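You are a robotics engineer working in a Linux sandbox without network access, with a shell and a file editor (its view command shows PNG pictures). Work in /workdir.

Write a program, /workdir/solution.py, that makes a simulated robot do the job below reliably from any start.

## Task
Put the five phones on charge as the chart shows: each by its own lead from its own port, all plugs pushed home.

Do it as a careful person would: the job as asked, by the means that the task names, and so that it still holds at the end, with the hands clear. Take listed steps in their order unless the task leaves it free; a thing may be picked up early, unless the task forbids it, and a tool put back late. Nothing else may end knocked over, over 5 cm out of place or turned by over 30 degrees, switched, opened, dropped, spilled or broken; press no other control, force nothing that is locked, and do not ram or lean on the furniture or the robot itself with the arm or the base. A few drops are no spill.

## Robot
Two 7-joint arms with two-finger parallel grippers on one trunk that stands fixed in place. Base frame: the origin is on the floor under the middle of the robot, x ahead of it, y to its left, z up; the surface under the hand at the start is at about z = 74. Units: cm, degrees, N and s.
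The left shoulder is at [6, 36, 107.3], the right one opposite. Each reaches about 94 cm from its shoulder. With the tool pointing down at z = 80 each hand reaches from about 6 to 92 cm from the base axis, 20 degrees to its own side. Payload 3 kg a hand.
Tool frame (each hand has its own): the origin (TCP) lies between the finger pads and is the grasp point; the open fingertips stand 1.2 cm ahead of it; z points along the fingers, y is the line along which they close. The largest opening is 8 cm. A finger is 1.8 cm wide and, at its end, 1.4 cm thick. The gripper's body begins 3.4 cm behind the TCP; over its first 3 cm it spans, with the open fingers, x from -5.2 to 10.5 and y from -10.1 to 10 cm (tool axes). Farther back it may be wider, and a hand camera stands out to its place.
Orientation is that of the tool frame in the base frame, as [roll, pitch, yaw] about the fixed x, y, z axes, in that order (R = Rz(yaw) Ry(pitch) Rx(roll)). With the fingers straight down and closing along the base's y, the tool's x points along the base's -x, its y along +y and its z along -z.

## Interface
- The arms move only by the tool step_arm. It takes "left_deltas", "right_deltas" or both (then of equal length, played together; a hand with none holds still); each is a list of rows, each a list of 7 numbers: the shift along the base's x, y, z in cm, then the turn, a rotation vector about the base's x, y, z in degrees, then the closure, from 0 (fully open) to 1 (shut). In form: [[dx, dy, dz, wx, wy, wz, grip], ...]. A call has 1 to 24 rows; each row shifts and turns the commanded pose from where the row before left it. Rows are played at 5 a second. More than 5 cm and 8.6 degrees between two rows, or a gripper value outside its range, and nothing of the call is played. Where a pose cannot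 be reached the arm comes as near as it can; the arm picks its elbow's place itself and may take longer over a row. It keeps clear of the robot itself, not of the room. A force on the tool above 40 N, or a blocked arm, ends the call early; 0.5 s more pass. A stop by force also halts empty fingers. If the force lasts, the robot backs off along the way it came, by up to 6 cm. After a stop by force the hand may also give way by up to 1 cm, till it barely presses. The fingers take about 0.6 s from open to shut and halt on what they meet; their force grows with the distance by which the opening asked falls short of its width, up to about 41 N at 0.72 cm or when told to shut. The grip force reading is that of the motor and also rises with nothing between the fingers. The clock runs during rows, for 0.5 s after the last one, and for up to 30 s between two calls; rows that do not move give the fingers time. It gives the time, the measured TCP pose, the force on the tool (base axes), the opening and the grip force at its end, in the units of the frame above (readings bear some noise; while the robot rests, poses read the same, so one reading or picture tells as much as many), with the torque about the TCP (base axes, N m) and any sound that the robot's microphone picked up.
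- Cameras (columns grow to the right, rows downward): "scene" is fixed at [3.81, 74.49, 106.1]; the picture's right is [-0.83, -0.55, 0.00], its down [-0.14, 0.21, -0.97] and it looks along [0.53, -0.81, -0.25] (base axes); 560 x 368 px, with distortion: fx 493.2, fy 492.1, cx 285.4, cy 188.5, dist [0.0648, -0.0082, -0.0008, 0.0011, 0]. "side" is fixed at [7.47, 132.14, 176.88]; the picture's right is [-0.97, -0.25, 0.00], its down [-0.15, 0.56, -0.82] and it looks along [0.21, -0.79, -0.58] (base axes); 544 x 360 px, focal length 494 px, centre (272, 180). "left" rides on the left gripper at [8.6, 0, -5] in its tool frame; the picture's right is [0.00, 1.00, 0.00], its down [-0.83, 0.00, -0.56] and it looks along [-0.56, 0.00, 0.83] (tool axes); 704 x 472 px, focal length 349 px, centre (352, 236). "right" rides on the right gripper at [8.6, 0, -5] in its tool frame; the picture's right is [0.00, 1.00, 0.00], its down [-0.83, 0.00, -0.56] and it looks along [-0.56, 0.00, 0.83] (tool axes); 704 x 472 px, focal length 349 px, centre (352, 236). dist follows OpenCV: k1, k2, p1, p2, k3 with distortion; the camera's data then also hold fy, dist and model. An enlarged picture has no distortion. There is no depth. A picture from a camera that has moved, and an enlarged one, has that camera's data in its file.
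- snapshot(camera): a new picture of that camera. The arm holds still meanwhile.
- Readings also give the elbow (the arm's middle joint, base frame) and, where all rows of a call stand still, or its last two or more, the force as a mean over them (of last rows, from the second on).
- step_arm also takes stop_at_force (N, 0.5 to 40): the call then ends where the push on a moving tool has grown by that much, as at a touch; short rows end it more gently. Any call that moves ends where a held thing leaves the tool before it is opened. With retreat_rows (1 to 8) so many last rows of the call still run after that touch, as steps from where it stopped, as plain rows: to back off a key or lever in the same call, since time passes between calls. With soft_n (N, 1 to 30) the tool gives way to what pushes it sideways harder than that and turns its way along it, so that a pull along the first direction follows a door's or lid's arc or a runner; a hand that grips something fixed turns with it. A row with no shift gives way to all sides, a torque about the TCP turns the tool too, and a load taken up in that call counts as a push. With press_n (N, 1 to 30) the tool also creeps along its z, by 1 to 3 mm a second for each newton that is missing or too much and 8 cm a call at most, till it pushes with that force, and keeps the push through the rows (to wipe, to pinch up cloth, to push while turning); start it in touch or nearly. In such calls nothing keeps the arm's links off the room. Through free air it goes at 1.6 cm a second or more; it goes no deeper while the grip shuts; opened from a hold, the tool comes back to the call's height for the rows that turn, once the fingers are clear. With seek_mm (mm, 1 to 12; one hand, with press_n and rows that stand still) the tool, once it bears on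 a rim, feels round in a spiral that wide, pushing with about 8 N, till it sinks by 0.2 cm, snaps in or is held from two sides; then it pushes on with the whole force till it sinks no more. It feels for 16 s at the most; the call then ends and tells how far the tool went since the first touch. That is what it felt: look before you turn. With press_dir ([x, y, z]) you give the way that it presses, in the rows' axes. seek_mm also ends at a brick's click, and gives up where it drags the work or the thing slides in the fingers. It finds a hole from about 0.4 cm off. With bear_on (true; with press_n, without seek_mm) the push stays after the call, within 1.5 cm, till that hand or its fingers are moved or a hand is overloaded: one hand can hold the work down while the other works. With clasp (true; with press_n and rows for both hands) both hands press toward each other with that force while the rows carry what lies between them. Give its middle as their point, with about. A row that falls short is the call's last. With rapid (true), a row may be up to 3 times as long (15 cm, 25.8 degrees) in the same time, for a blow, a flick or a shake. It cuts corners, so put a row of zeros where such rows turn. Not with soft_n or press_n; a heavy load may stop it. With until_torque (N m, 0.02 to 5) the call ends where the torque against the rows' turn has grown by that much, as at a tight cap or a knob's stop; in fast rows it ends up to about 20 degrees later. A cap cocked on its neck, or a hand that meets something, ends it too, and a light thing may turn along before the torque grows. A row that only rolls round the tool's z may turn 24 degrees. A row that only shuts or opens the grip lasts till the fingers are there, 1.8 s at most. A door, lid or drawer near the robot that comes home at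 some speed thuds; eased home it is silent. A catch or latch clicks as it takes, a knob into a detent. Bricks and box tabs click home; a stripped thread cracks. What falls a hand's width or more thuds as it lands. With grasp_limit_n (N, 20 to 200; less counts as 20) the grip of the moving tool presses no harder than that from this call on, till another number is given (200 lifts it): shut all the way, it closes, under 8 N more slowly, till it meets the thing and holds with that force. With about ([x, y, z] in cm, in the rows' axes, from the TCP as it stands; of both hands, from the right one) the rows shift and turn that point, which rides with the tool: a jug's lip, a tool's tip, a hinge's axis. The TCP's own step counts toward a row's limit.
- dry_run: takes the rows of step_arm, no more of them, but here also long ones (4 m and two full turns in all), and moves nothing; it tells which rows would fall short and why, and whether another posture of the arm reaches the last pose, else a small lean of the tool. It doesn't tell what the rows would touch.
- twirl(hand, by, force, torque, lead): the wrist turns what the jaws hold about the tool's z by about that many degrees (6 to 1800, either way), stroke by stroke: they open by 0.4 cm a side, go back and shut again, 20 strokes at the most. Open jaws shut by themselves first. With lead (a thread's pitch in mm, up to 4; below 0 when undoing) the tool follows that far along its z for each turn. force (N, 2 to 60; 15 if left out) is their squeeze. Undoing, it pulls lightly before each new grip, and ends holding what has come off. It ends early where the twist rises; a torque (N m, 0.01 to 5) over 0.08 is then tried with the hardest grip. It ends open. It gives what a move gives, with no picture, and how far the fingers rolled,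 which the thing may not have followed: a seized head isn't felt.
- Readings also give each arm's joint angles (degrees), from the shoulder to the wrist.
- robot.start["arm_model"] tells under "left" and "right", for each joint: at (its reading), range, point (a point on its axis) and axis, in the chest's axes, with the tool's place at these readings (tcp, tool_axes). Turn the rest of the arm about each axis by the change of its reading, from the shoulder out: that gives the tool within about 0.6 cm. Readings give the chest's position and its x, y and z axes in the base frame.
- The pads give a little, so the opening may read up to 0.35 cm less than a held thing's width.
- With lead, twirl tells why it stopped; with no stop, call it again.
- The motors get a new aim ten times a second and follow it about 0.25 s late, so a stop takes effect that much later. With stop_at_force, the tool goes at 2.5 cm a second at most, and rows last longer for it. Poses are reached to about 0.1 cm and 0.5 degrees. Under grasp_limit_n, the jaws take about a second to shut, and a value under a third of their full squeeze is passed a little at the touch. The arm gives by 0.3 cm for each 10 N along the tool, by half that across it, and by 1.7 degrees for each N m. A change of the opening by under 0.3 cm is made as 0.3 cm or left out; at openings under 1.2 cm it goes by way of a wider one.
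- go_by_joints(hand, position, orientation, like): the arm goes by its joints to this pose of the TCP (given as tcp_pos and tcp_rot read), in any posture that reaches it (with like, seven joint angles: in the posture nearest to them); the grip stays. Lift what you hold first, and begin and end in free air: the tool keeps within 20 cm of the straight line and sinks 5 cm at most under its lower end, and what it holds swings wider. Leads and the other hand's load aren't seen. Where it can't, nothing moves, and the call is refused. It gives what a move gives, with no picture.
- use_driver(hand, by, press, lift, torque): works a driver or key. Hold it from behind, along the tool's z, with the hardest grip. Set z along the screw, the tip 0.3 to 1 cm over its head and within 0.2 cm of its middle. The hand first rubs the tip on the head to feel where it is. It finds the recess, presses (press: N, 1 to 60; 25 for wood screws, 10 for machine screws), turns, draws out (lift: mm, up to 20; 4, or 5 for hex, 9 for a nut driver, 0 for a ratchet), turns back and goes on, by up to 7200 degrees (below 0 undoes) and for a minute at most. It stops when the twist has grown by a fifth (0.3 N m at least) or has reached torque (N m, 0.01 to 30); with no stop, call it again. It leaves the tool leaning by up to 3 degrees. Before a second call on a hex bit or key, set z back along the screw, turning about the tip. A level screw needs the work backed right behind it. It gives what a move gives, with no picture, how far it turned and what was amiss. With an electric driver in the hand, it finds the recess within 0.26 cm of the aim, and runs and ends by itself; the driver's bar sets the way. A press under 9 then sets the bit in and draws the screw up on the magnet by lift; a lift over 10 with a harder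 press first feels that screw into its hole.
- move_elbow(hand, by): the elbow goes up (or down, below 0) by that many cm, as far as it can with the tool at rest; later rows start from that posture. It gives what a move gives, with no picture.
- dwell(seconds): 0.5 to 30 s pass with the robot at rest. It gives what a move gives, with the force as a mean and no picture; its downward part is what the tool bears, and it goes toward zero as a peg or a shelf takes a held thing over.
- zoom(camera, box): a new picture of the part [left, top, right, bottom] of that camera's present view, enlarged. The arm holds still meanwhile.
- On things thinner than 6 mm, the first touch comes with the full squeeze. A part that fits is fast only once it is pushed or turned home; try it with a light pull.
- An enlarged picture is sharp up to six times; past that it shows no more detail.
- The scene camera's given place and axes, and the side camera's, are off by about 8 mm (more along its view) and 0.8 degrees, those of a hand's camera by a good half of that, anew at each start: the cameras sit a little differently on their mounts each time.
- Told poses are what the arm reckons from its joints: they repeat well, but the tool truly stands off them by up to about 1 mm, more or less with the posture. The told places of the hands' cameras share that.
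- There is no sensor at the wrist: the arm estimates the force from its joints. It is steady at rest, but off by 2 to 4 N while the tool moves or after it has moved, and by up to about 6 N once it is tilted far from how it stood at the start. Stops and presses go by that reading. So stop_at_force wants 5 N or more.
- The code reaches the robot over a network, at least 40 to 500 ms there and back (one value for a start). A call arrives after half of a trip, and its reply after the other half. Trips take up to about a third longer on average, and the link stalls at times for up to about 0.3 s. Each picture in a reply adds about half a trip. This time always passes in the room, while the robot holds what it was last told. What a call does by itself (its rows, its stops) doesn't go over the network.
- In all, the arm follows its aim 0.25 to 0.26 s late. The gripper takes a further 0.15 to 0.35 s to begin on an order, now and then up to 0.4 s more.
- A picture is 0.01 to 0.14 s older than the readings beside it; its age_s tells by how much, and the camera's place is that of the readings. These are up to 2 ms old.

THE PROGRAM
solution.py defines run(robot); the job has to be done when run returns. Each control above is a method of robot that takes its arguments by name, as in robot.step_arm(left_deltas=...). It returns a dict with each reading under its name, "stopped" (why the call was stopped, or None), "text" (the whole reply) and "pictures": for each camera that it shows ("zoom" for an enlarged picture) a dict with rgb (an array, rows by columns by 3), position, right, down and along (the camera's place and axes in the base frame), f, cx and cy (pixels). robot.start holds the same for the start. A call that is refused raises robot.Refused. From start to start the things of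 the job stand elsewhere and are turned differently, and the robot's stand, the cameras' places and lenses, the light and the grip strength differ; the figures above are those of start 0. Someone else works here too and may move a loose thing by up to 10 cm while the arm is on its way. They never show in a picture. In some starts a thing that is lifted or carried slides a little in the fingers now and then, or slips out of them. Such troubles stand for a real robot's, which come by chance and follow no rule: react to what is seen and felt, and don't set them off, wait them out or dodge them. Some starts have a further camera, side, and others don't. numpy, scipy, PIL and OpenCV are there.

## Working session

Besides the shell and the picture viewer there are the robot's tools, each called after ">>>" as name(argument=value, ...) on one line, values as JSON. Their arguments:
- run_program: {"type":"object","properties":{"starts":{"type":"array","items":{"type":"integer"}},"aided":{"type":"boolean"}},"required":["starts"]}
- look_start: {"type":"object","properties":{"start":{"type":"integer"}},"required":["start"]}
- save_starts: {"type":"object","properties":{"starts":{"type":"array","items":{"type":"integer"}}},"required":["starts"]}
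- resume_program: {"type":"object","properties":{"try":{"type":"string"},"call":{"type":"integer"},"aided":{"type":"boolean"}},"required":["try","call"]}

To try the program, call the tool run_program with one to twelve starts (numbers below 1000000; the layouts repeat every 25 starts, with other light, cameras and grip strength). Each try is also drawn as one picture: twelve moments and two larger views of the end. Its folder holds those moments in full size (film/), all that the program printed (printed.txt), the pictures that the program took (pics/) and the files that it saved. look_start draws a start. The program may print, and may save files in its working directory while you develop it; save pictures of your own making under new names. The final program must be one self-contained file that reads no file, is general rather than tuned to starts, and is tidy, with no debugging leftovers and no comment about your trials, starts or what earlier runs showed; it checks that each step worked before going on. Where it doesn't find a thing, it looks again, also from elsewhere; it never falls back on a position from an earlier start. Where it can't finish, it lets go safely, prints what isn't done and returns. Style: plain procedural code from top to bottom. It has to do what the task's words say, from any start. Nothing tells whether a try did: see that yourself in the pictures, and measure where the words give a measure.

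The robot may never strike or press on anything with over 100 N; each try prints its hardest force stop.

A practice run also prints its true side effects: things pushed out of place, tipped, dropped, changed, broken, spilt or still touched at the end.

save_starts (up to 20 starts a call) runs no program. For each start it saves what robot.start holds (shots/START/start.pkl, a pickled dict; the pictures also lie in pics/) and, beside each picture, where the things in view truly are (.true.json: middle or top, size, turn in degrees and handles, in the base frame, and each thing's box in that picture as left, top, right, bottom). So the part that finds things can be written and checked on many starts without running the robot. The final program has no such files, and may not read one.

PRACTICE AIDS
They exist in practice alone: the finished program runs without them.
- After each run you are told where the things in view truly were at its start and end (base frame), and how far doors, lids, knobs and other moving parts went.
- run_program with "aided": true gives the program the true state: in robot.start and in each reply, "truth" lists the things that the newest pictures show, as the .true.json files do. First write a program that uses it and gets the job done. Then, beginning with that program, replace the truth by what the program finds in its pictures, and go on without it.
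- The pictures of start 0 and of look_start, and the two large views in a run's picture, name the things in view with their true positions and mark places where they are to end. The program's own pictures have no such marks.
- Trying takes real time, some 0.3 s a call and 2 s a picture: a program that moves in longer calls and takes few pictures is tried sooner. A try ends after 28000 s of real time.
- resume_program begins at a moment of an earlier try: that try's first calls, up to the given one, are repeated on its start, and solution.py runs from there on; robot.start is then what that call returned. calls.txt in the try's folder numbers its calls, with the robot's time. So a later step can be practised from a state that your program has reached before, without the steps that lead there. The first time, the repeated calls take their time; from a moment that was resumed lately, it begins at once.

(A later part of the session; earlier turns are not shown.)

>>> run_program(starts=[13500,13526,13553,13585,13615,13642,13668,13696,13705,13737,13759,13798], aided=false)

```text
start 13500: the program ran to its end; ended at 556 s after 400 calls; force stops 1, the hardest at 40 N; side effects: none; picture: runs/052_start13500/film.png
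truly, at the start (base frame, cm): blue charging lead middle [52.0, 7.6, 74.2]; blue flat plug middle [50.7, -18.7, 74.4], turned 177.0 degrees; blue oval plug middle [53.3, 33.7, 74.4], turned -3.0 degrees; pink charging lead middle [55.3, -6.3, 74.2]; pink flat plug middle [54.8, 20.0, 74.4], turned 1.0 degrees; pink oval plug middle [55.8, -32.5, 74.4], turned -179.0 degrees; white charging lead middle [33.7, -3.3, 74.2]; white flat plug middle [36.2, -29.5, 74.4], turned -175.0 degrees; white oval plug middle [31.3, 22.8, 74.4], turned 5.0 degrees; orange charging lead middle [41.0, -19.9, 74.2]; orange flat plug middle [39.2, 6.4, 74.4], turned 4.0 degrees; orange oval plug middle [42.9, -46.0, 74.4], turned -176.0 degrees; green charging lead middle [31.9, -17.9, 74.2]; green flat plug middle [29.9, 8.3, 74.4], turned 10.0 degrees; green oval plug middle [32.2, -44.1, 74.4], turned 180.0 degrees; teal cased phone middle [63.8, 14.9, 77.2], turned -90.0 degrees
truly, at the end (base frame, cm): blue charging lead middle [43.5, 7.7, 75.2]; blue flat plug middle [55.3, 4.7, 77.2], turned -90.0 degrees; blue oval plug middle [55.2, 14.9, 77.2], turned -90.0 degrees; pink charging lead middle [47.4, -5.9, 76.0]; pink flat plug middle [55.3, 1.1, 77.2], turned -90.0 degrees; pink oval plug middle [55.2, -19.9, 77.2], turned -90.0 degrees; white charging lead middle [43.0, 9.5, 75.4]; white flat plug middle [55.3, -2.5, 77.2], turned -90.0 degrees; white oval plug middle [55.2, 23.3, 77.2], turned -90.0 degrees; orange charging lead middle [46.9, -16.5, 75.8]; orange flat plug middle [55.3, -6.1, 77.2], turned -90.0 degrees; orange oval plug middle [55.2, -36.7, 77.2], turned -90.0 degrees; green charging lead middle [46.0, -13.7, 75.5]; green flat plug middle [55.3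, -9.7, 77.2], turned -90.0 degrees; green oval plug middle [55.2, -28.3, 77.2], turned -90.0 degrees

start 13526: the program ran to its end; ended at 664 s after 441 calls; force stops 2, the hardest at 40 N; side effects: none; picture: runs/052_start13526/film.png
truly, at the start (base frame, cm): blue charging lead middle [55.5, 9.1, 74.2]; blue flat plug middle [57.2, -17.1, 74.4], turned -177.0 degrees; blue oval plug middle [54.7, 35.3, 74.4], turned 3.0 degrees; pink charging lead middle [48.8, -3.6, 74.2]; pink flat plug middle [47.5, 22.6, 74.4], turned 3.0 degrees; pink oval plug middle [50.1, -29.8, 74.4], turned -177.0 degrees; white charging lead middle [33.7, 18.3, 74.2]; white flat plug middle [35.9, -7.9, 74.4], turned -174.0 degrees; white oval plug middle [31.9, 44.5, 74.4], turned 4.0 degrees; orange charging lead middle [42.3, 1.1, 74.2]; orange flat plug middle [41.6, 27.4, 74.4], turned 2.0 degrees; orange oval plug middle [43.1, -25.1, 74.4], turned -178.0 degrees; green charging lead middle [33.9, -4.3, 74.2]; green flat plug middle [33.0, 22.0, 74.4], turned 1.0 degrees; green oval plug middle [35.0, -30.5, 74.4], turned -178.0 degrees; purple cased phone middle [63.8, -18.3, 77.2], turned -90.0 degrees
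truly, at the end (base frame, cm): blue charging lead middle [46.2, 13.4, 75.5]; blue flat plug middle [55.3, 14.7, 77.2], turned -90.0 degrees; blue oval plug middle [55.2, 24.9, 77.2], turned -90.0 degrees; pink charging lead middle [42.9, -1.6, 75.1]; pink flat plug middle [55.3, 11.1, 77.2], turned -90.0 degrees; pink oval plug middle [55.2, -9.9, 77.2], turned -90.0 degrees; white charging lead middle [43.4, 18.5, 75.3]; white flat plug middle [55.3, 7.5, 77.2], turned -90.0 degrees; white oval plug middle [55.2, 33.4, 77.2], turned -90.0 degrees; orange charging lead middle [44.2, -9.6, 75.3]; orange flat plug middle [55.3, 3.9, 77.2], turned -90.0 degrees; orange oval plug middle [55.2, -26.6, 77.2], turned -90.0 degrees; green charging lead middle [44.3, -4.2, 75.5]; green flat plug middle [55.3, 0.3, 77.2], turned -90.0 degrees; green oval plug middle [55.2, -18.3, 77.2], turned -90.0 degrees

start 13553: the program ran to its end; ended at 647 s after 399 calls; force stops 0; side effects: none; picture: runs/052_start13553/film.png
truly, at the start (base frame, cm): blue charging lead middle [42.9, 13.5, 74.3]; blue flat plug middle [42.2, -12.5, 74.4], turned -178.0 degrees; blue oval plug middle [41.9, 39.2, 74.4], turned 11.0 degrees; pink charging lead middle [53.1, 0.3, 74.2]; pink flat plug middle [55.7, 26.4, 74.4], turned -5.0 degrees; pink oval plug middle [50.7, -25.8, 74.4], turned 175.0 degrees; white charging lead middle [39.5, 13.7, 74.2]; white flat plug middle [34.6, -12.2, 74.4], turned 169.0 degrees; white oval plug middle [45.1, 39.3, 74.4], turned -13.0 degrees; orange charging lead middle [50.0, 6.6, 74.2]; orange flat plug middle [51.0, 32.9, 74.4], turned -2.0 degrees; orange oval plug middle [49.1, -19.5, 74.4], turned 178.0 degrees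; green charging lead middle [32.4, -3.3, 74.2]; green flat plug middle [31.2, 22.9, 74.4], turned 3.0 degrees; green oval plug middle [33.8, -29.5, 74.4], turned -177.0 degrees; grey cased phone middle [63.8, -26.7, 77.2], turned -90.0 degrees
truly, at the end (base frame, cm): blue charging lead middle [46.8, 11.1, 75.6]; blue flat plug middle [55.3, 14.7, 77.2], turned -90.0 degrees; blue oval plug middle [55.2, 24.9, 77.2], turned -90.0 degrees; pink charging lead middle [44.5, 0.4, 75.2]; pink flat plug middle [55.3, 11.1, 77.2], turned -91.0 degrees; pink oval plug middle [55.2, -9.9, 77.2], turned -90.0 degrees; white charging lead middle [43.7, 18.0, 75.3]; white flat plug middle [55.3, 7.5, 77.2], turned -90.0 degrees; white oval plug middle [55.2, 33.4, 77.2], turned -90.0 degrees; orange charging lead middle [46.7, -6.9, 75.8]; orange flat plug middle [55.3, 3.9, 77.2], turned -90.0 degrees; orange oval plug middle [55.2, -26.7, 77.2], turned -90.0 degrees; green charging lead middle [44.0, -4.4, 75.3]; green flat plug middle [55.3, 0.3, 77.2], turned -90.0 degrees; green oval plug middle [55.2, -18.2, 77.2], turned -90.0 degrees

start 13585: the program ran to its end; ended at 602 s after 431 calls; force stops 0; side effects: none; picture: runs/052_start13585/film.png
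truly, at the start (base frame, cm): blue charging lead middle [50.6, 4.7, 74.2]; blue flat plug middle [54.9, -21.1, 74.4], turned -175.0 degrees; blue oval plug middle [46.4, 30.5, 74.4], turned 9.0 degrees; pink charging lead middle [59.8, 3.5, 74.2]; pink flat plug middle [57.6, 29.7, 74.4], turned 5.0 degrees; pink oval plug middle [62.2, -22.6, 74.4], turned -175.0 degrees; white charging lead middle [52.6, 12.9, 74.2]; white flat plug middle [56.5, -12.9, 74.4], turned -177.0 degrees; white oval plug middle [49.1, 38.9, 74.4], turned 9.0 degrees; orange charging lead middle [52.9, -6.1, 74.4]; orange flat plug middle [56.0, 19.8, 74.4], turned -9.0 degrees; orange oval plug middle [50.1, -31.9, 74.4], turned 175.0 degrees; green charging lead middle [36.5, -10.2, 74.2]; green flat plug middle [37.2, 16.1, 74.4], turned -1.0 degrees; green oval plug middle [36.0, -36.4, 74.4], turned 179.0 degrees; teal cased phone middle [68.8, 19.9, 77.2], turned -90.0 degrees
truly, at the end (base frame, cm): blue charging lead middle [49.2, 9.7, 75.5]; blue flat plug middle [60.3, 9.7, 77.2], turned -90.0 degrees; blue oval plug middle [60.2, 19.9, 77.2], turned -90.0 degrees; pink charging lead middle [47.6, -4.9, 75.1]; pink flat plug middle [60.3, 6.1, 77.2], turned -90.0 degrees; pink oval plug middle [60.2, -14.9, 77.2], turned -90.0 degrees; white charging lead middle [48.9, 12.9, 75.2]; white flat plug middle [60.3, 2.5, 77.2], turned -90.0 degrees; white oval plug middle [60.2, 28.4, 77.2], turned -90.0 degrees; orange charging lead middle [50.5, -12.7, 75.5]; orange flat plug middle [60.3, -1.1, 77.2], turned -90.0 degrees; orange oval plug middle [60.2, -31.7, 77.2], turned -90.0 degrees; green charging lead middle [48.5, -10.8, 75.4]; green flat plug middle [60.3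, -4.7, 77.2], turned -90.0 degrees; green oval plug middle [60.2, -23.3, 77.2], turned -90.0 degrees

start 13615: the program ran to its end; ended at 823 s after 526 calls; force stops 2, the hardest at 40 N; side effects: none; picture: runs/052_start13615/film.png
truly, at the start (base frame, cm): blue charging lead middle [50.5, -19.7, 74.2]; blue flat plug middle [51.9, -46.0, 74.4], turned -177.0 degrees; blue oval plug middle [49.1, 6.4, 74.4], turned 3.0 degrees; pink charging lead middle [40.8, -3.3, 74.2]; pink flat plug middle [39.4, 23.0, 74.4], turned 3.0 degrees; pink oval plug middle [43.6, -29.2, 74.4], turned -167.0 degrees; white charging lead middle [41.9, -16.3, 74.3]; white flat plug middle [40.7, -42.5, 74.4], turned -175.0 degrees; white oval plug middle [43.9, 9.8, 74.4], turned -4.0 degrees; orange charging lead middle [47.5, -5.1, 74.2]; orange flat plug middle [46.4, 21.1, 74.4], turned 3.0 degrees; orange oval plug middle [48.8, -31.3, 74.4], turned -177.0 degrees; green charging lead middle [32.4, -25.4, 74.2]; green flat plug middle [29.0, 0.6, 74.4], turned 8.0 degrees; green oval plug middle [36.0, -51.4, 74.4], turned -172.0 degrees; grey cased phone middle [58.8, -41.7, 77.2], turned -90.0 degrees
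truly, at the end (base frame, cm): blue charging lead middle [42.2, -2.8, 75.9]; blue flat plug middle [50.3, -0.3, 77.2], turned -90.0 degrees; blue oval plug middle [50.2, 9.9, 77.1], turned 90.0 degrees; pink charging lead middle [37.5, -13.7, 75.2]; pink flat plug middle [50.3, -3.9, 77.2], turned -90.0 degrees; pink oval plug middle [50.2, -24.8, 77.2], turned -90.0 degrees; white charging lead middle [41.0, 0.1, 75.3]; white flat plug middle [50.3, -7.5, 77.2], turned -90.0 degrees; white oval plug middle [50.2, 18.3, 77.2], turned -90.0 degrees; orange charging lead middle [39.2, -24.8, 75.2]; orange flat plug middle [50.3, -11.1, 77.2], turned -90.0 degrees; orange oval plug middle [50.2, -41.7, 77.2], turned -90.0 degrees; green charging lead middle [37.6, -22.2, 75.3]; green flat plug middle [50.3, -14.7, 77.2], turned -90.0 degrees; green oval plug middle [50.2, -33.2, 77.2], turned -90.0 degrees

start 13642: the program ran to its end; ended at 974 s after 521 calls; force stops 2, the hardest at 40 N; side effects: none; picture: runs/052_start13642/film.png
truly, at the start (base frame, cm): blue charging lead middle [47.5, 5.3, 74.2]; blue flat plug middle [50.6, -20.8, 74.4], turned -173.0 degrees; blue oval plug middle [44.4, 31.3, 74.4], turned 7.0 degrees; pink charging lead middle [40.3, 2.6, 74.2]; pink flat plug middle [36.9, 28.0, 74.4], turned 1.0 degrees; pink oval plug middle [43.5, -22.6, 74.4], turned 170.0 degrees; white charging lead middle [35.5, -12.8, 74.3]; white flat plug middle [40.3, -38.6, 74.4], turned -171.0 degrees; white oval plug middle [31.0, 12.9, 74.4], turned 8.0 degrees; orange charging lead middle [40.6, -0.6, 74.3]; orange flat plug middle [43.1, 25.5, 74.4], turned -2.0 degrees; orange oval plug middle [37.1, -26.4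, 74.5], turned 172.0 degrees; green charging lead middle [33.0, -4.1, 74.2]; green flat plug middle [33.7, 22.1, 74.4], turned 1.0 degrees; green oval plug middle [32.1, -30.1, 74.4], turned 178.0 degrees; purple cased phone middle [58.8, -28.3, 77.2], turned -90.0 degrees
truly, at the end (base frame, cm): blue charging lead middle [42.0, 6.2, 75.7]; blue flat plug middle [50.3, 4.7, 77.2], turned -90.0 degrees; blue oval plug middle [50.2, 14.9, 77.2], turned -90.0 degrees; pink charging lead middle [38.4, -6.2, 75.1]; pink flat plug middle [50.3, 1.1, 77.2], turned -90.0 degrees; pink oval plug middle [50.2, -19.9, 77.2], turned -90.0 degrees; white charging lead middle [39.4, 6.4, 75.6]; white flat plug middle [50.3, -2.5, 77.2], turned -90.0 degrees; white oval plug middle [50.2, 23.2, 77.2], turned -90.0 degrees; orange charging lead middle [40.6, -17.9, 75.6]; orange flat plug middle [50.3, -6.1, 77.2], turned -90.0 degrees; orange oval plug middle [50.2, -36.6, 77.2], turned -90.0 degrees; green charging lead middle [39.4, -14.0, 75.4]; green flat plug middle [50.3, -9.7, 77.2], turned -90.0 degrees; green oval plug middle [50.2, -28.3, 77.2], turned -90.0 degrees

start 13668: the program ran to its end; ended at 1245 s after 741 calls; force stops 3, the hardest at 40 N; side effects: none; picture: runs/052_start13668/film.png
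truly, at the start (base frame, cm): blue charging lead middle [62.8, 6.1, 74.3]; blue flat plug middle [68.5, -19.5, 74.4], turned -169.0 degrees; blue oval plug middle [57.9, 31.8, 74.4], turned 7.0 degrees; pink charging lead middle [63.1, -2.2, 74.4]; pink flat plug middle [67.0, 23.7, 74.7], turned -9.0 degrees; pink oval plug middle [59.7, -28.1, 74.4], turned 172.0 degrees; white charging lead middle [60.3, 9.6, 74.3]; white flat plug middle [57.2, -16.2, 74.4], turned 172.0 degrees; white oval plug middle [63.0, 35.5, 74.4], turned 3.0 degrees; orange charging lead middle [66.1, 7.0, 74.2]; orange flat plug middle [67.6, 33.0, 74.4], turned -3.0 degrees; orange oval plug middle [64.9, -18.9, 74.4], turned -176.0 degrees; green charging lead middle [51.0, -12.4, 74.2]; green flat plug middle [47.2, 13.6, 74.4], turned 9.0 degrees; green oval plug middle [55.0, -38.3, 74.4], turned -171.0 degrees; teal cased phone middle [78.8, 19.9, 77.2], turned -90.0 degrees
truly, at the end (base frame, cm): blue charging lead middle [61.4, 12.6, 76.0]; blue flat plug middle [70.3, 9.7, 77.2], turned -89.0 degrees; blue oval plug middle [70.2, 19.9, 77.2], turned 90.0 degrees; pink charging lead middle [60.1, 0.9, 75.6]; pink flat plug middle [70.3, 6.1, 77.2], turned -90.0 degrees; pink oval plug middle [70.2, -14.8, 77.1], turned -90.0 degrees; white charging lead middle [59.9, 12.7, 76.1]; white flat plug middle [70.3, 2.5, 77.2], turned -89.0 degrees; white oval plug middle [70.2, 28.3, 77.2], turned 90.0 degrees; orange charging lead middle [61.0, -12.9, 75.3]; orange flat plug middle [70.3, -1.1, 77.2], turned -90.0 degrees; orange oval plug middle [70.2, -31.6, 77.2], turned -90.0 degrees; green charging lead middle [62.0, -7.8, 76.4]; green flat plug middle [70.3, -4.6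, 77.1], turned -90.0 degrees; green oval plug middle [70.2, -23.2, 77.2], turned 90.0 degrees

start 13696: the program ran to its end; ended at 670 s after 406 calls; force stops 0; side effects: none; picture: runs/052_start13696/film.png
truly, at the start (base frame, cm): blue charging lead middle [61.9, 7.4, 74.3]; blue flat plug middle [57.6, -18.5, 74.5], turned 168.0 degrees; blue oval plug middle [65.4, 33.4, 74.4], turned -7.0 degrees; pink charging lead middle [69.5, -12.0, 74.2]; pink flat plug middle [68.5, 14.3, 74.4], turned 2.0 degrees; pink oval plug middle [70.5, -38.1, 74.4], turned -178.0 degrees; white charging lead middle [46.3, -3.5, 74.2]; white flat plug middle [45.2, -29.7, 74.4], turned 178.0 degrees; white oval plug middle [47.5, 22.7, 74.4], turned -3.0 degrees; orange charging lead middle [58.6, -7.0, 74.2]; orange flat plug middle [57.3, 19.2, 74.4], turned 4.0 degrees; orange oval plug middle [60.4, -33.2, 74.4], turned -177.0 degrees; green charging lead middle [52.2, -20.3, 74.3]; green flat plug middle [45.6, 5.1, 74.5], turned 16.0 degrees; green oval plug middle [58.2, -45.8, 74.4], turned -167.0 degrees; red cased phone middle [78.8, 23.3, 77.2], turned -90.0 degrees
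truly, at the end (base frame, cm): blue charging lead middle [58.4, 6.6, 75.3]; blue flat plug middle [70.3, 4.7, 77.2], turned -90.0 degrees; blue oval plug middle [70.2, 14.9, 77.2], turned -90.0 degrees; pink charging lead middle [57.9, -10.4, 75.0]; pink flat plug middle [70.3, 1.1, 77.2], turned -90.0 degrees; pink oval plug middle [70.2, -19.9, 77.2], turned -90.0 degrees; white charging lead middle [58.0, 9.5, 75.4]; white flat plug middle [70.3, -2.4, 77.2], turned -90.0 degrees; white oval plug middle [70.2, 23.3, 77.2], turned -90.0 degrees; orange charging lead middle [61.7, -16.7, 76.0]; orange flat plug middle [70.3, -6.0, 77.2], turned -90.0 degrees; orange oval plug middle [70.2, -36.7, 77.2], turned -90.0 degrees; green charging lead middle [60.5, -13.7, 75.6]; green flat plug middle [70.3, -9.7, 77.2], turned -90.0 degrees; green oval plug middle [70.2, -28.3, 77.2], turned -90.0 degrees

start 13705: the program ran to its end; ended at 643 s after 404 calls; force stops 0; side effects: none; picture: runs/052_start13705/film.png
truly, at the start (base frame, cm): blue charging lead middle [49.8, 10.3, 74.3]; blue flat plug middle [55.0, -15.3, 74.5], turned -165.0 degrees; blue oval plug middle [47.8, 36.3, 74.4], turned 8.0 degrees; pink charging lead middle [52.2, 0.8, 74.3]; pink flat plug middle [51.3, 27.0, 74.4], turned 0.0 degrees; pink oval plug middle [53.3, -25.3, 74.4], turned -178.0 degrees; white charging lead middle [41.5, 7.1, 74.2]; white flat plug middle [39.2, -19.0, 74.4], turned 175.0 degrees; white oval plug middle [44.1, 33.1, 74.4], turned -5.0 degrees; orange charging lead middle [49.0, -5.0, 74.3]; orange flat plug middle [55.3, 20.3, 74.4], turned -4.0 degrees; orange oval plug middle [44.3, -30.6, 74.4], turned 178.0 degrees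; green charging lead middle [45.0, -5.1, 74.2]; green flat plug middle [44.0, 21.1, 74.4], turned -1.0 degrees; green oval plug middle [48.0, -31.0, 74.4], turned -174.0 degrees; grey cased phone middle [68.8, -26.7, 77.2], turned -90.0 degrees
truly, at the end (base frame, cm): blue charging lead middle [48.8, 14.6, 75.4]; blue flat plug middle [60.3, 14.7, 77.2], turned -90.0 degrees; blue oval plug middle [60.2, 24.9, 77.2], turned -90.0 degrees; pink charging lead middle [47.7, -0.5, 75.1]; pink flat plug middle [60.3, 11.1, 77.2], turned -90.0 degrees; pink oval plug middle [60.2, -9.9, 77.2], turned -90.0 degrees; white charging lead middle [48.0, 20.0, 75.3]; white flat plug middle [60.3, 7.5, 77.2], turned -90.0 degrees; white oval plug middle [60.2, 33.3, 77.1], turned -90.0 degrees; orange charging lead middle [49.9, -8.7, 75.4]; orange flat plug middle [60.3, 3.9, 77.2], turned -90.0 degrees; orange oval plug middle [60.2, -26.7, 77.2], turned -90.0 degrees; green charging lead middle [48.6, -5.4, 75.3]; green flat plug middle [60.3, 0.3, 77.2], turned -90.0 degrees; green oval plug middle [60.2, -18.2, 77.2], turned -90.0 degrees

start 13737: the program ran to its end; ended at 844 s after 523 calls; force stops 2, the hardest at 40 N; side effects: none; picture: runs/052_start13737/film.png
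truly, at the start (base frame, cm): blue charging lead middle [59.0, -5.7, 74.2]; blue flat plug middle [59.2, -32.0, 74.4], turned -180.0 degrees; blue oval plug middle [58.9, 20.4, 74.4], turned 0.0 degrees; pink charging lead middle [53.2, -6.4, 74.3]; pink flat plug middle [53.7, 19.9, 74.4], turned -2.0 degrees; pink oval plug middle [53.2, -32.6, 74.5], turned 179.0 degrees; white charging lead middle [39.9, -1.2, 74.5]; white flat plug middle [38.4, -26.4, 74.8], turned 151.0 degrees; white oval plug middle [37.4, 24.8, 74.5], turned 4.0 degrees; orange charging lead middle [55.2, -15.4, 74.3]; orange flat plug middle [60.5, 10.3, 74.5], turned -16.0 degrees; orange oval plug middle [50.5, -41.2, 74.4], turned 169.0 degrees; green charging lead middle [39.2, -9.7, 74.3]; green flat plug middle [36.4, 16.3, 74.6], turned 13.0 degrees; green oval plug middle [40.9, -35.6, 74.4], turned -173.0 degrees; teal cased phone middle [68.8, 14.9, 77.2], turned -90.0 degrees
truly, at the end (base frame, cm): blue charging lead middle [52.9, 4.3, 75.8]; blue flat plug middle [60.3, 4.7, 77.2], turned -90.0 degrees; blue oval plug middle [60.2, 14.9, 77.2], turned -90.0 degrees; pink charging lead middle [48.0, -7.9, 75.0]; pink flat plug middle [60.3, 1.1, 77.2], turned -90.0 degrees; pink oval plug middle [60.2, -19.9, 77.2], turned -90.0 degrees; white charging lead middle [48.3, 9.1, 75.4]; white flat plug middle [60.3, -2.5, 77.2], turned -90.0 degrees; white oval plug middle [60.2, 23.4, 77.2], turned -90.0 degrees; orange charging lead middle [49.2, -19.5, 75.1]; orange flat plug middle [60.3, -6.1, 77.2], turned -90.0 degrees; orange oval plug middle [60.2, -36.7, 77.2], turned -90.0 degrees; green charging lead middle [49.5, -13.9, 75.9]; green flat plug middle [60.3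, -9.7, 77.2], turned -90.0 degrees; green oval plug middle [60.2, -28.3, 77.2], turned -90.0 degrees

start 13759: the program ran to its end; ended at 596 s after 371 calls; force stops 0; side effects: none; picture: runs/052_start13759/film.png
truly, at the start (base frame, cm): blue charging lead middle [55.3, 13.5, 74.3]; blue flat plug middle [52.0, -12.5, 74.4], turned 173.0 degrees; blue oval plug middle [58.4, 39.3, 74.4], turned -6.0 degrees; pink charging lead middle [55.8, 5.3, 74.2]; pink flat plug middle [55.9, 31.6, 74.4], turned 0.0 degrees; pink oval plug middle [55.5, -20.8, 74.4], turned 179.0 degrees; white charging lead middle [46.6, -1.1, 74.3]; white flat plug middle [47.6, -27.2, 74.4], turned -175.0 degrees; white oval plug middle [44.4, 24.8, 74.4], turned 3.0 degrees; orange charging lead middle [49.7, 6.8, 74.3]; orange flat plug middle [49.7, 32.7, 74.4], turned -6.0 degrees; orange oval plug middle [49.6, -19.2, 74.4], turned 178.0 degrees; green charging lead middle [49.1, 15.5, 74.2]; green flat plug middle [54.6, 41.2, 74.4], turned -12.0 degrees; green oval plug middle [43.9, -10.0, 74.4], turned 174.0 degrees; red cased phone middle [73.8, 38.3, 77.2], turned -90.0 degrees
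truly, at the end (base frame, cm): blue charging lead middle [56.4, 19.1, 75.3]; blue flat plug middle [65.3, 19.7, 77.2], turned -90.0 degrees; blue oval plug middle [65.2, 29.9, 77.2], turned -90.0 degrees; pink charging lead middle [52.5, 4.9, 75.1]; pink flat plug middle [65.3, 16.1, 77.2], turned -90.0 degrees; pink oval plug middle [65.2, -4.9, 77.2], turned -90.0 degrees; white charging lead middle [53.0, 25.0, 75.3]; white flat plug middle [65.3, 12.5, 77.2], turned -90.0 degrees; white oval plug middle [65.2, 38.2, 77.2], turned -90.0 degrees; orange charging lead middle [56.5, -1.9, 75.8]; orange flat plug middle [65.3, 8.9, 77.2], turned -90.0 degrees; orange oval plug middle [65.2, -21.7, 77.2], turned -90.0 degrees; green charging lead middle [54.3, 1.1, 75.4]; green flat plug middle [65.3, 5.3, 77.2], turned -90.0 degrees; green oval plug middle [65.2, -13.3, 77.2], turned -90.0 degrees

start 13798: the program ran to its end; ended at 716 s after 379 calls; force stops 0; side effects: none; picture: runs/052_start13798/film.png
truly, at the start (base frame, cm): blue charging lead middle [47.1, 4.9, 74.2]; blue flat plug middle [47.3, -21.1, 74.4], turned 170.0 degrees; blue oval plug middle [46.5, 30.9, 74.4], turned 1.0 degrees; pink charging lead middle [49.1, 15.0, 74.3]; pink flat plug middle [51.4, 40.8, 74.4], turned -7.0 degrees; pink oval plug middle [44.2, -10.3, 74.4], turned 167.0 degrees; white charging lead middle [30.2, 17.5, 74.2]; white flat plug middle [33.4, -8.6, 74.4], turned -174.0 degrees; white oval plug middle [27.5, 43.6, 74.4], turned 5.0 degrees; orange charging lead middle [34.9, 14.3, 74.2]; orange flat plug middle [32.6, 40.5, 74.4], turned 5.0 degrees; orange oval plug middle [37.4, -11.7, 74.4], turned -175.0 degrees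; green charging lead middle [31.3, -4.1, 74.2]; green flat plug middle [27.4, 21.9, 74.4], turned 9.0 degrees; green oval plug middle [35.5, -29.9, 74.4], turned -171.0 degrees; red cased phone middle [58.8, 38.3, 77.2], turned -90.0 degrees
truly, at the end (base frame, cm): blue charging lead middle [40.8, 20.0, 75.7]; blue flat plug middle [50.3, 19.7, 77.2], turned -90.0 degrees; blue oval plug middle [50.2, 29.9, 77.2], turned -90.0 degrees; pink charging lead middle [40.6, 8.4, 75.1]; pink flat plug middle [50.3, 16.1, 77.2], turned -90.0 degrees; pink oval plug middle [50.2, -4.9, 77.2], turned -90.0 degrees; white charging lead middle [38.6, 23.1, 75.3]; white flat plug middle [50.3, 12.5, 77.2], turned -90.0 degrees; white oval plug middle [50.2, 38.4, 77.2], turned -90.0 degrees; orange charging lead middle [39.4, -4.0, 75.3]; orange flat plug middle [50.3, 8.9, 77.2], turned -90.0 degrees; orange oval plug middle [50.2, -21.7, 77.2], turned -90.0 degrees; green charging lead middle [39.3, 0.2, 75.5]; green flat plug middle [50.3, 5.3, 77.2], turned -90.0 degrees; green oval plug middle [50.2, -13.3, 77.2], turned -90.0 degrees
```

```bash
cd /workdir; for d in runs/052_*; do echo "$d: [$(cat $d/printed.txt)] thuds: $(grep -ci thud $d/calls.txt)"; done; cat seats.py; python3 seats.py runs/052_start13500 runs/052_start13526 runs/052_start13553 runs/052_start13585 runs/052_start13615 runs/052_start13642 && cp view/a.png view/s1.png && python3 seats.py runs/052_start13668 runs/052_start13696 runs/052_start13705 runs/052_start13737 runs/052_start13759 runs/052_start13798 && cp view/a.png view/s2.png
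```

```text
runs/052_start13500: [] thuds: 0
runs/052_start13526: [] thuds: 0
runs/052_start13553: [] thuds: 0
runs/052_start13585: [] thuds: 0
runs/052_start13615: [] thuds: 0
runs/052_start13642: [] thuds: 0
runs/052_start13668: [] thuds: 0
runs/052_start13696: [] thuds: 0
runs/052_start13705: [] thuds: 0
runs/052_start13737: [] thuds: 0
runs/052_start13759: [] thuds: 0
runs/052_start13798: [] thuds: 0
import glob,sys,json,numpy as np,cv2
from PIL import Image
rows=[]
for d in sys.argv[1:]:
    fs=sorted(glob.glob(d+'/pics/*_zoom.png'),key=lambda f:int(f.split('/')[-1].split('_')[0]))[-10:]
    ims=[]
    for f in fs:
        im=np.array(Image.open(f).convert('RGB'))
        h,w=im.shape[:2]
        im=cv2.resize(im,(300,int(300*h/w)),interpolation=cv2.INTER_AREA)
        cv2.putText(im,d.split('start')[1]+' '+f.split('/')[-1][:4],(3,14),0,0.45,(255,0,0),1)
        ims.append(cv2.resize(im,(300,204)))
    rows+= [np.hstack(ims[:5]),np.hstack(ims[5:])]
Image.fromarray(np.vstack(rows)).save('view/a.png')
```

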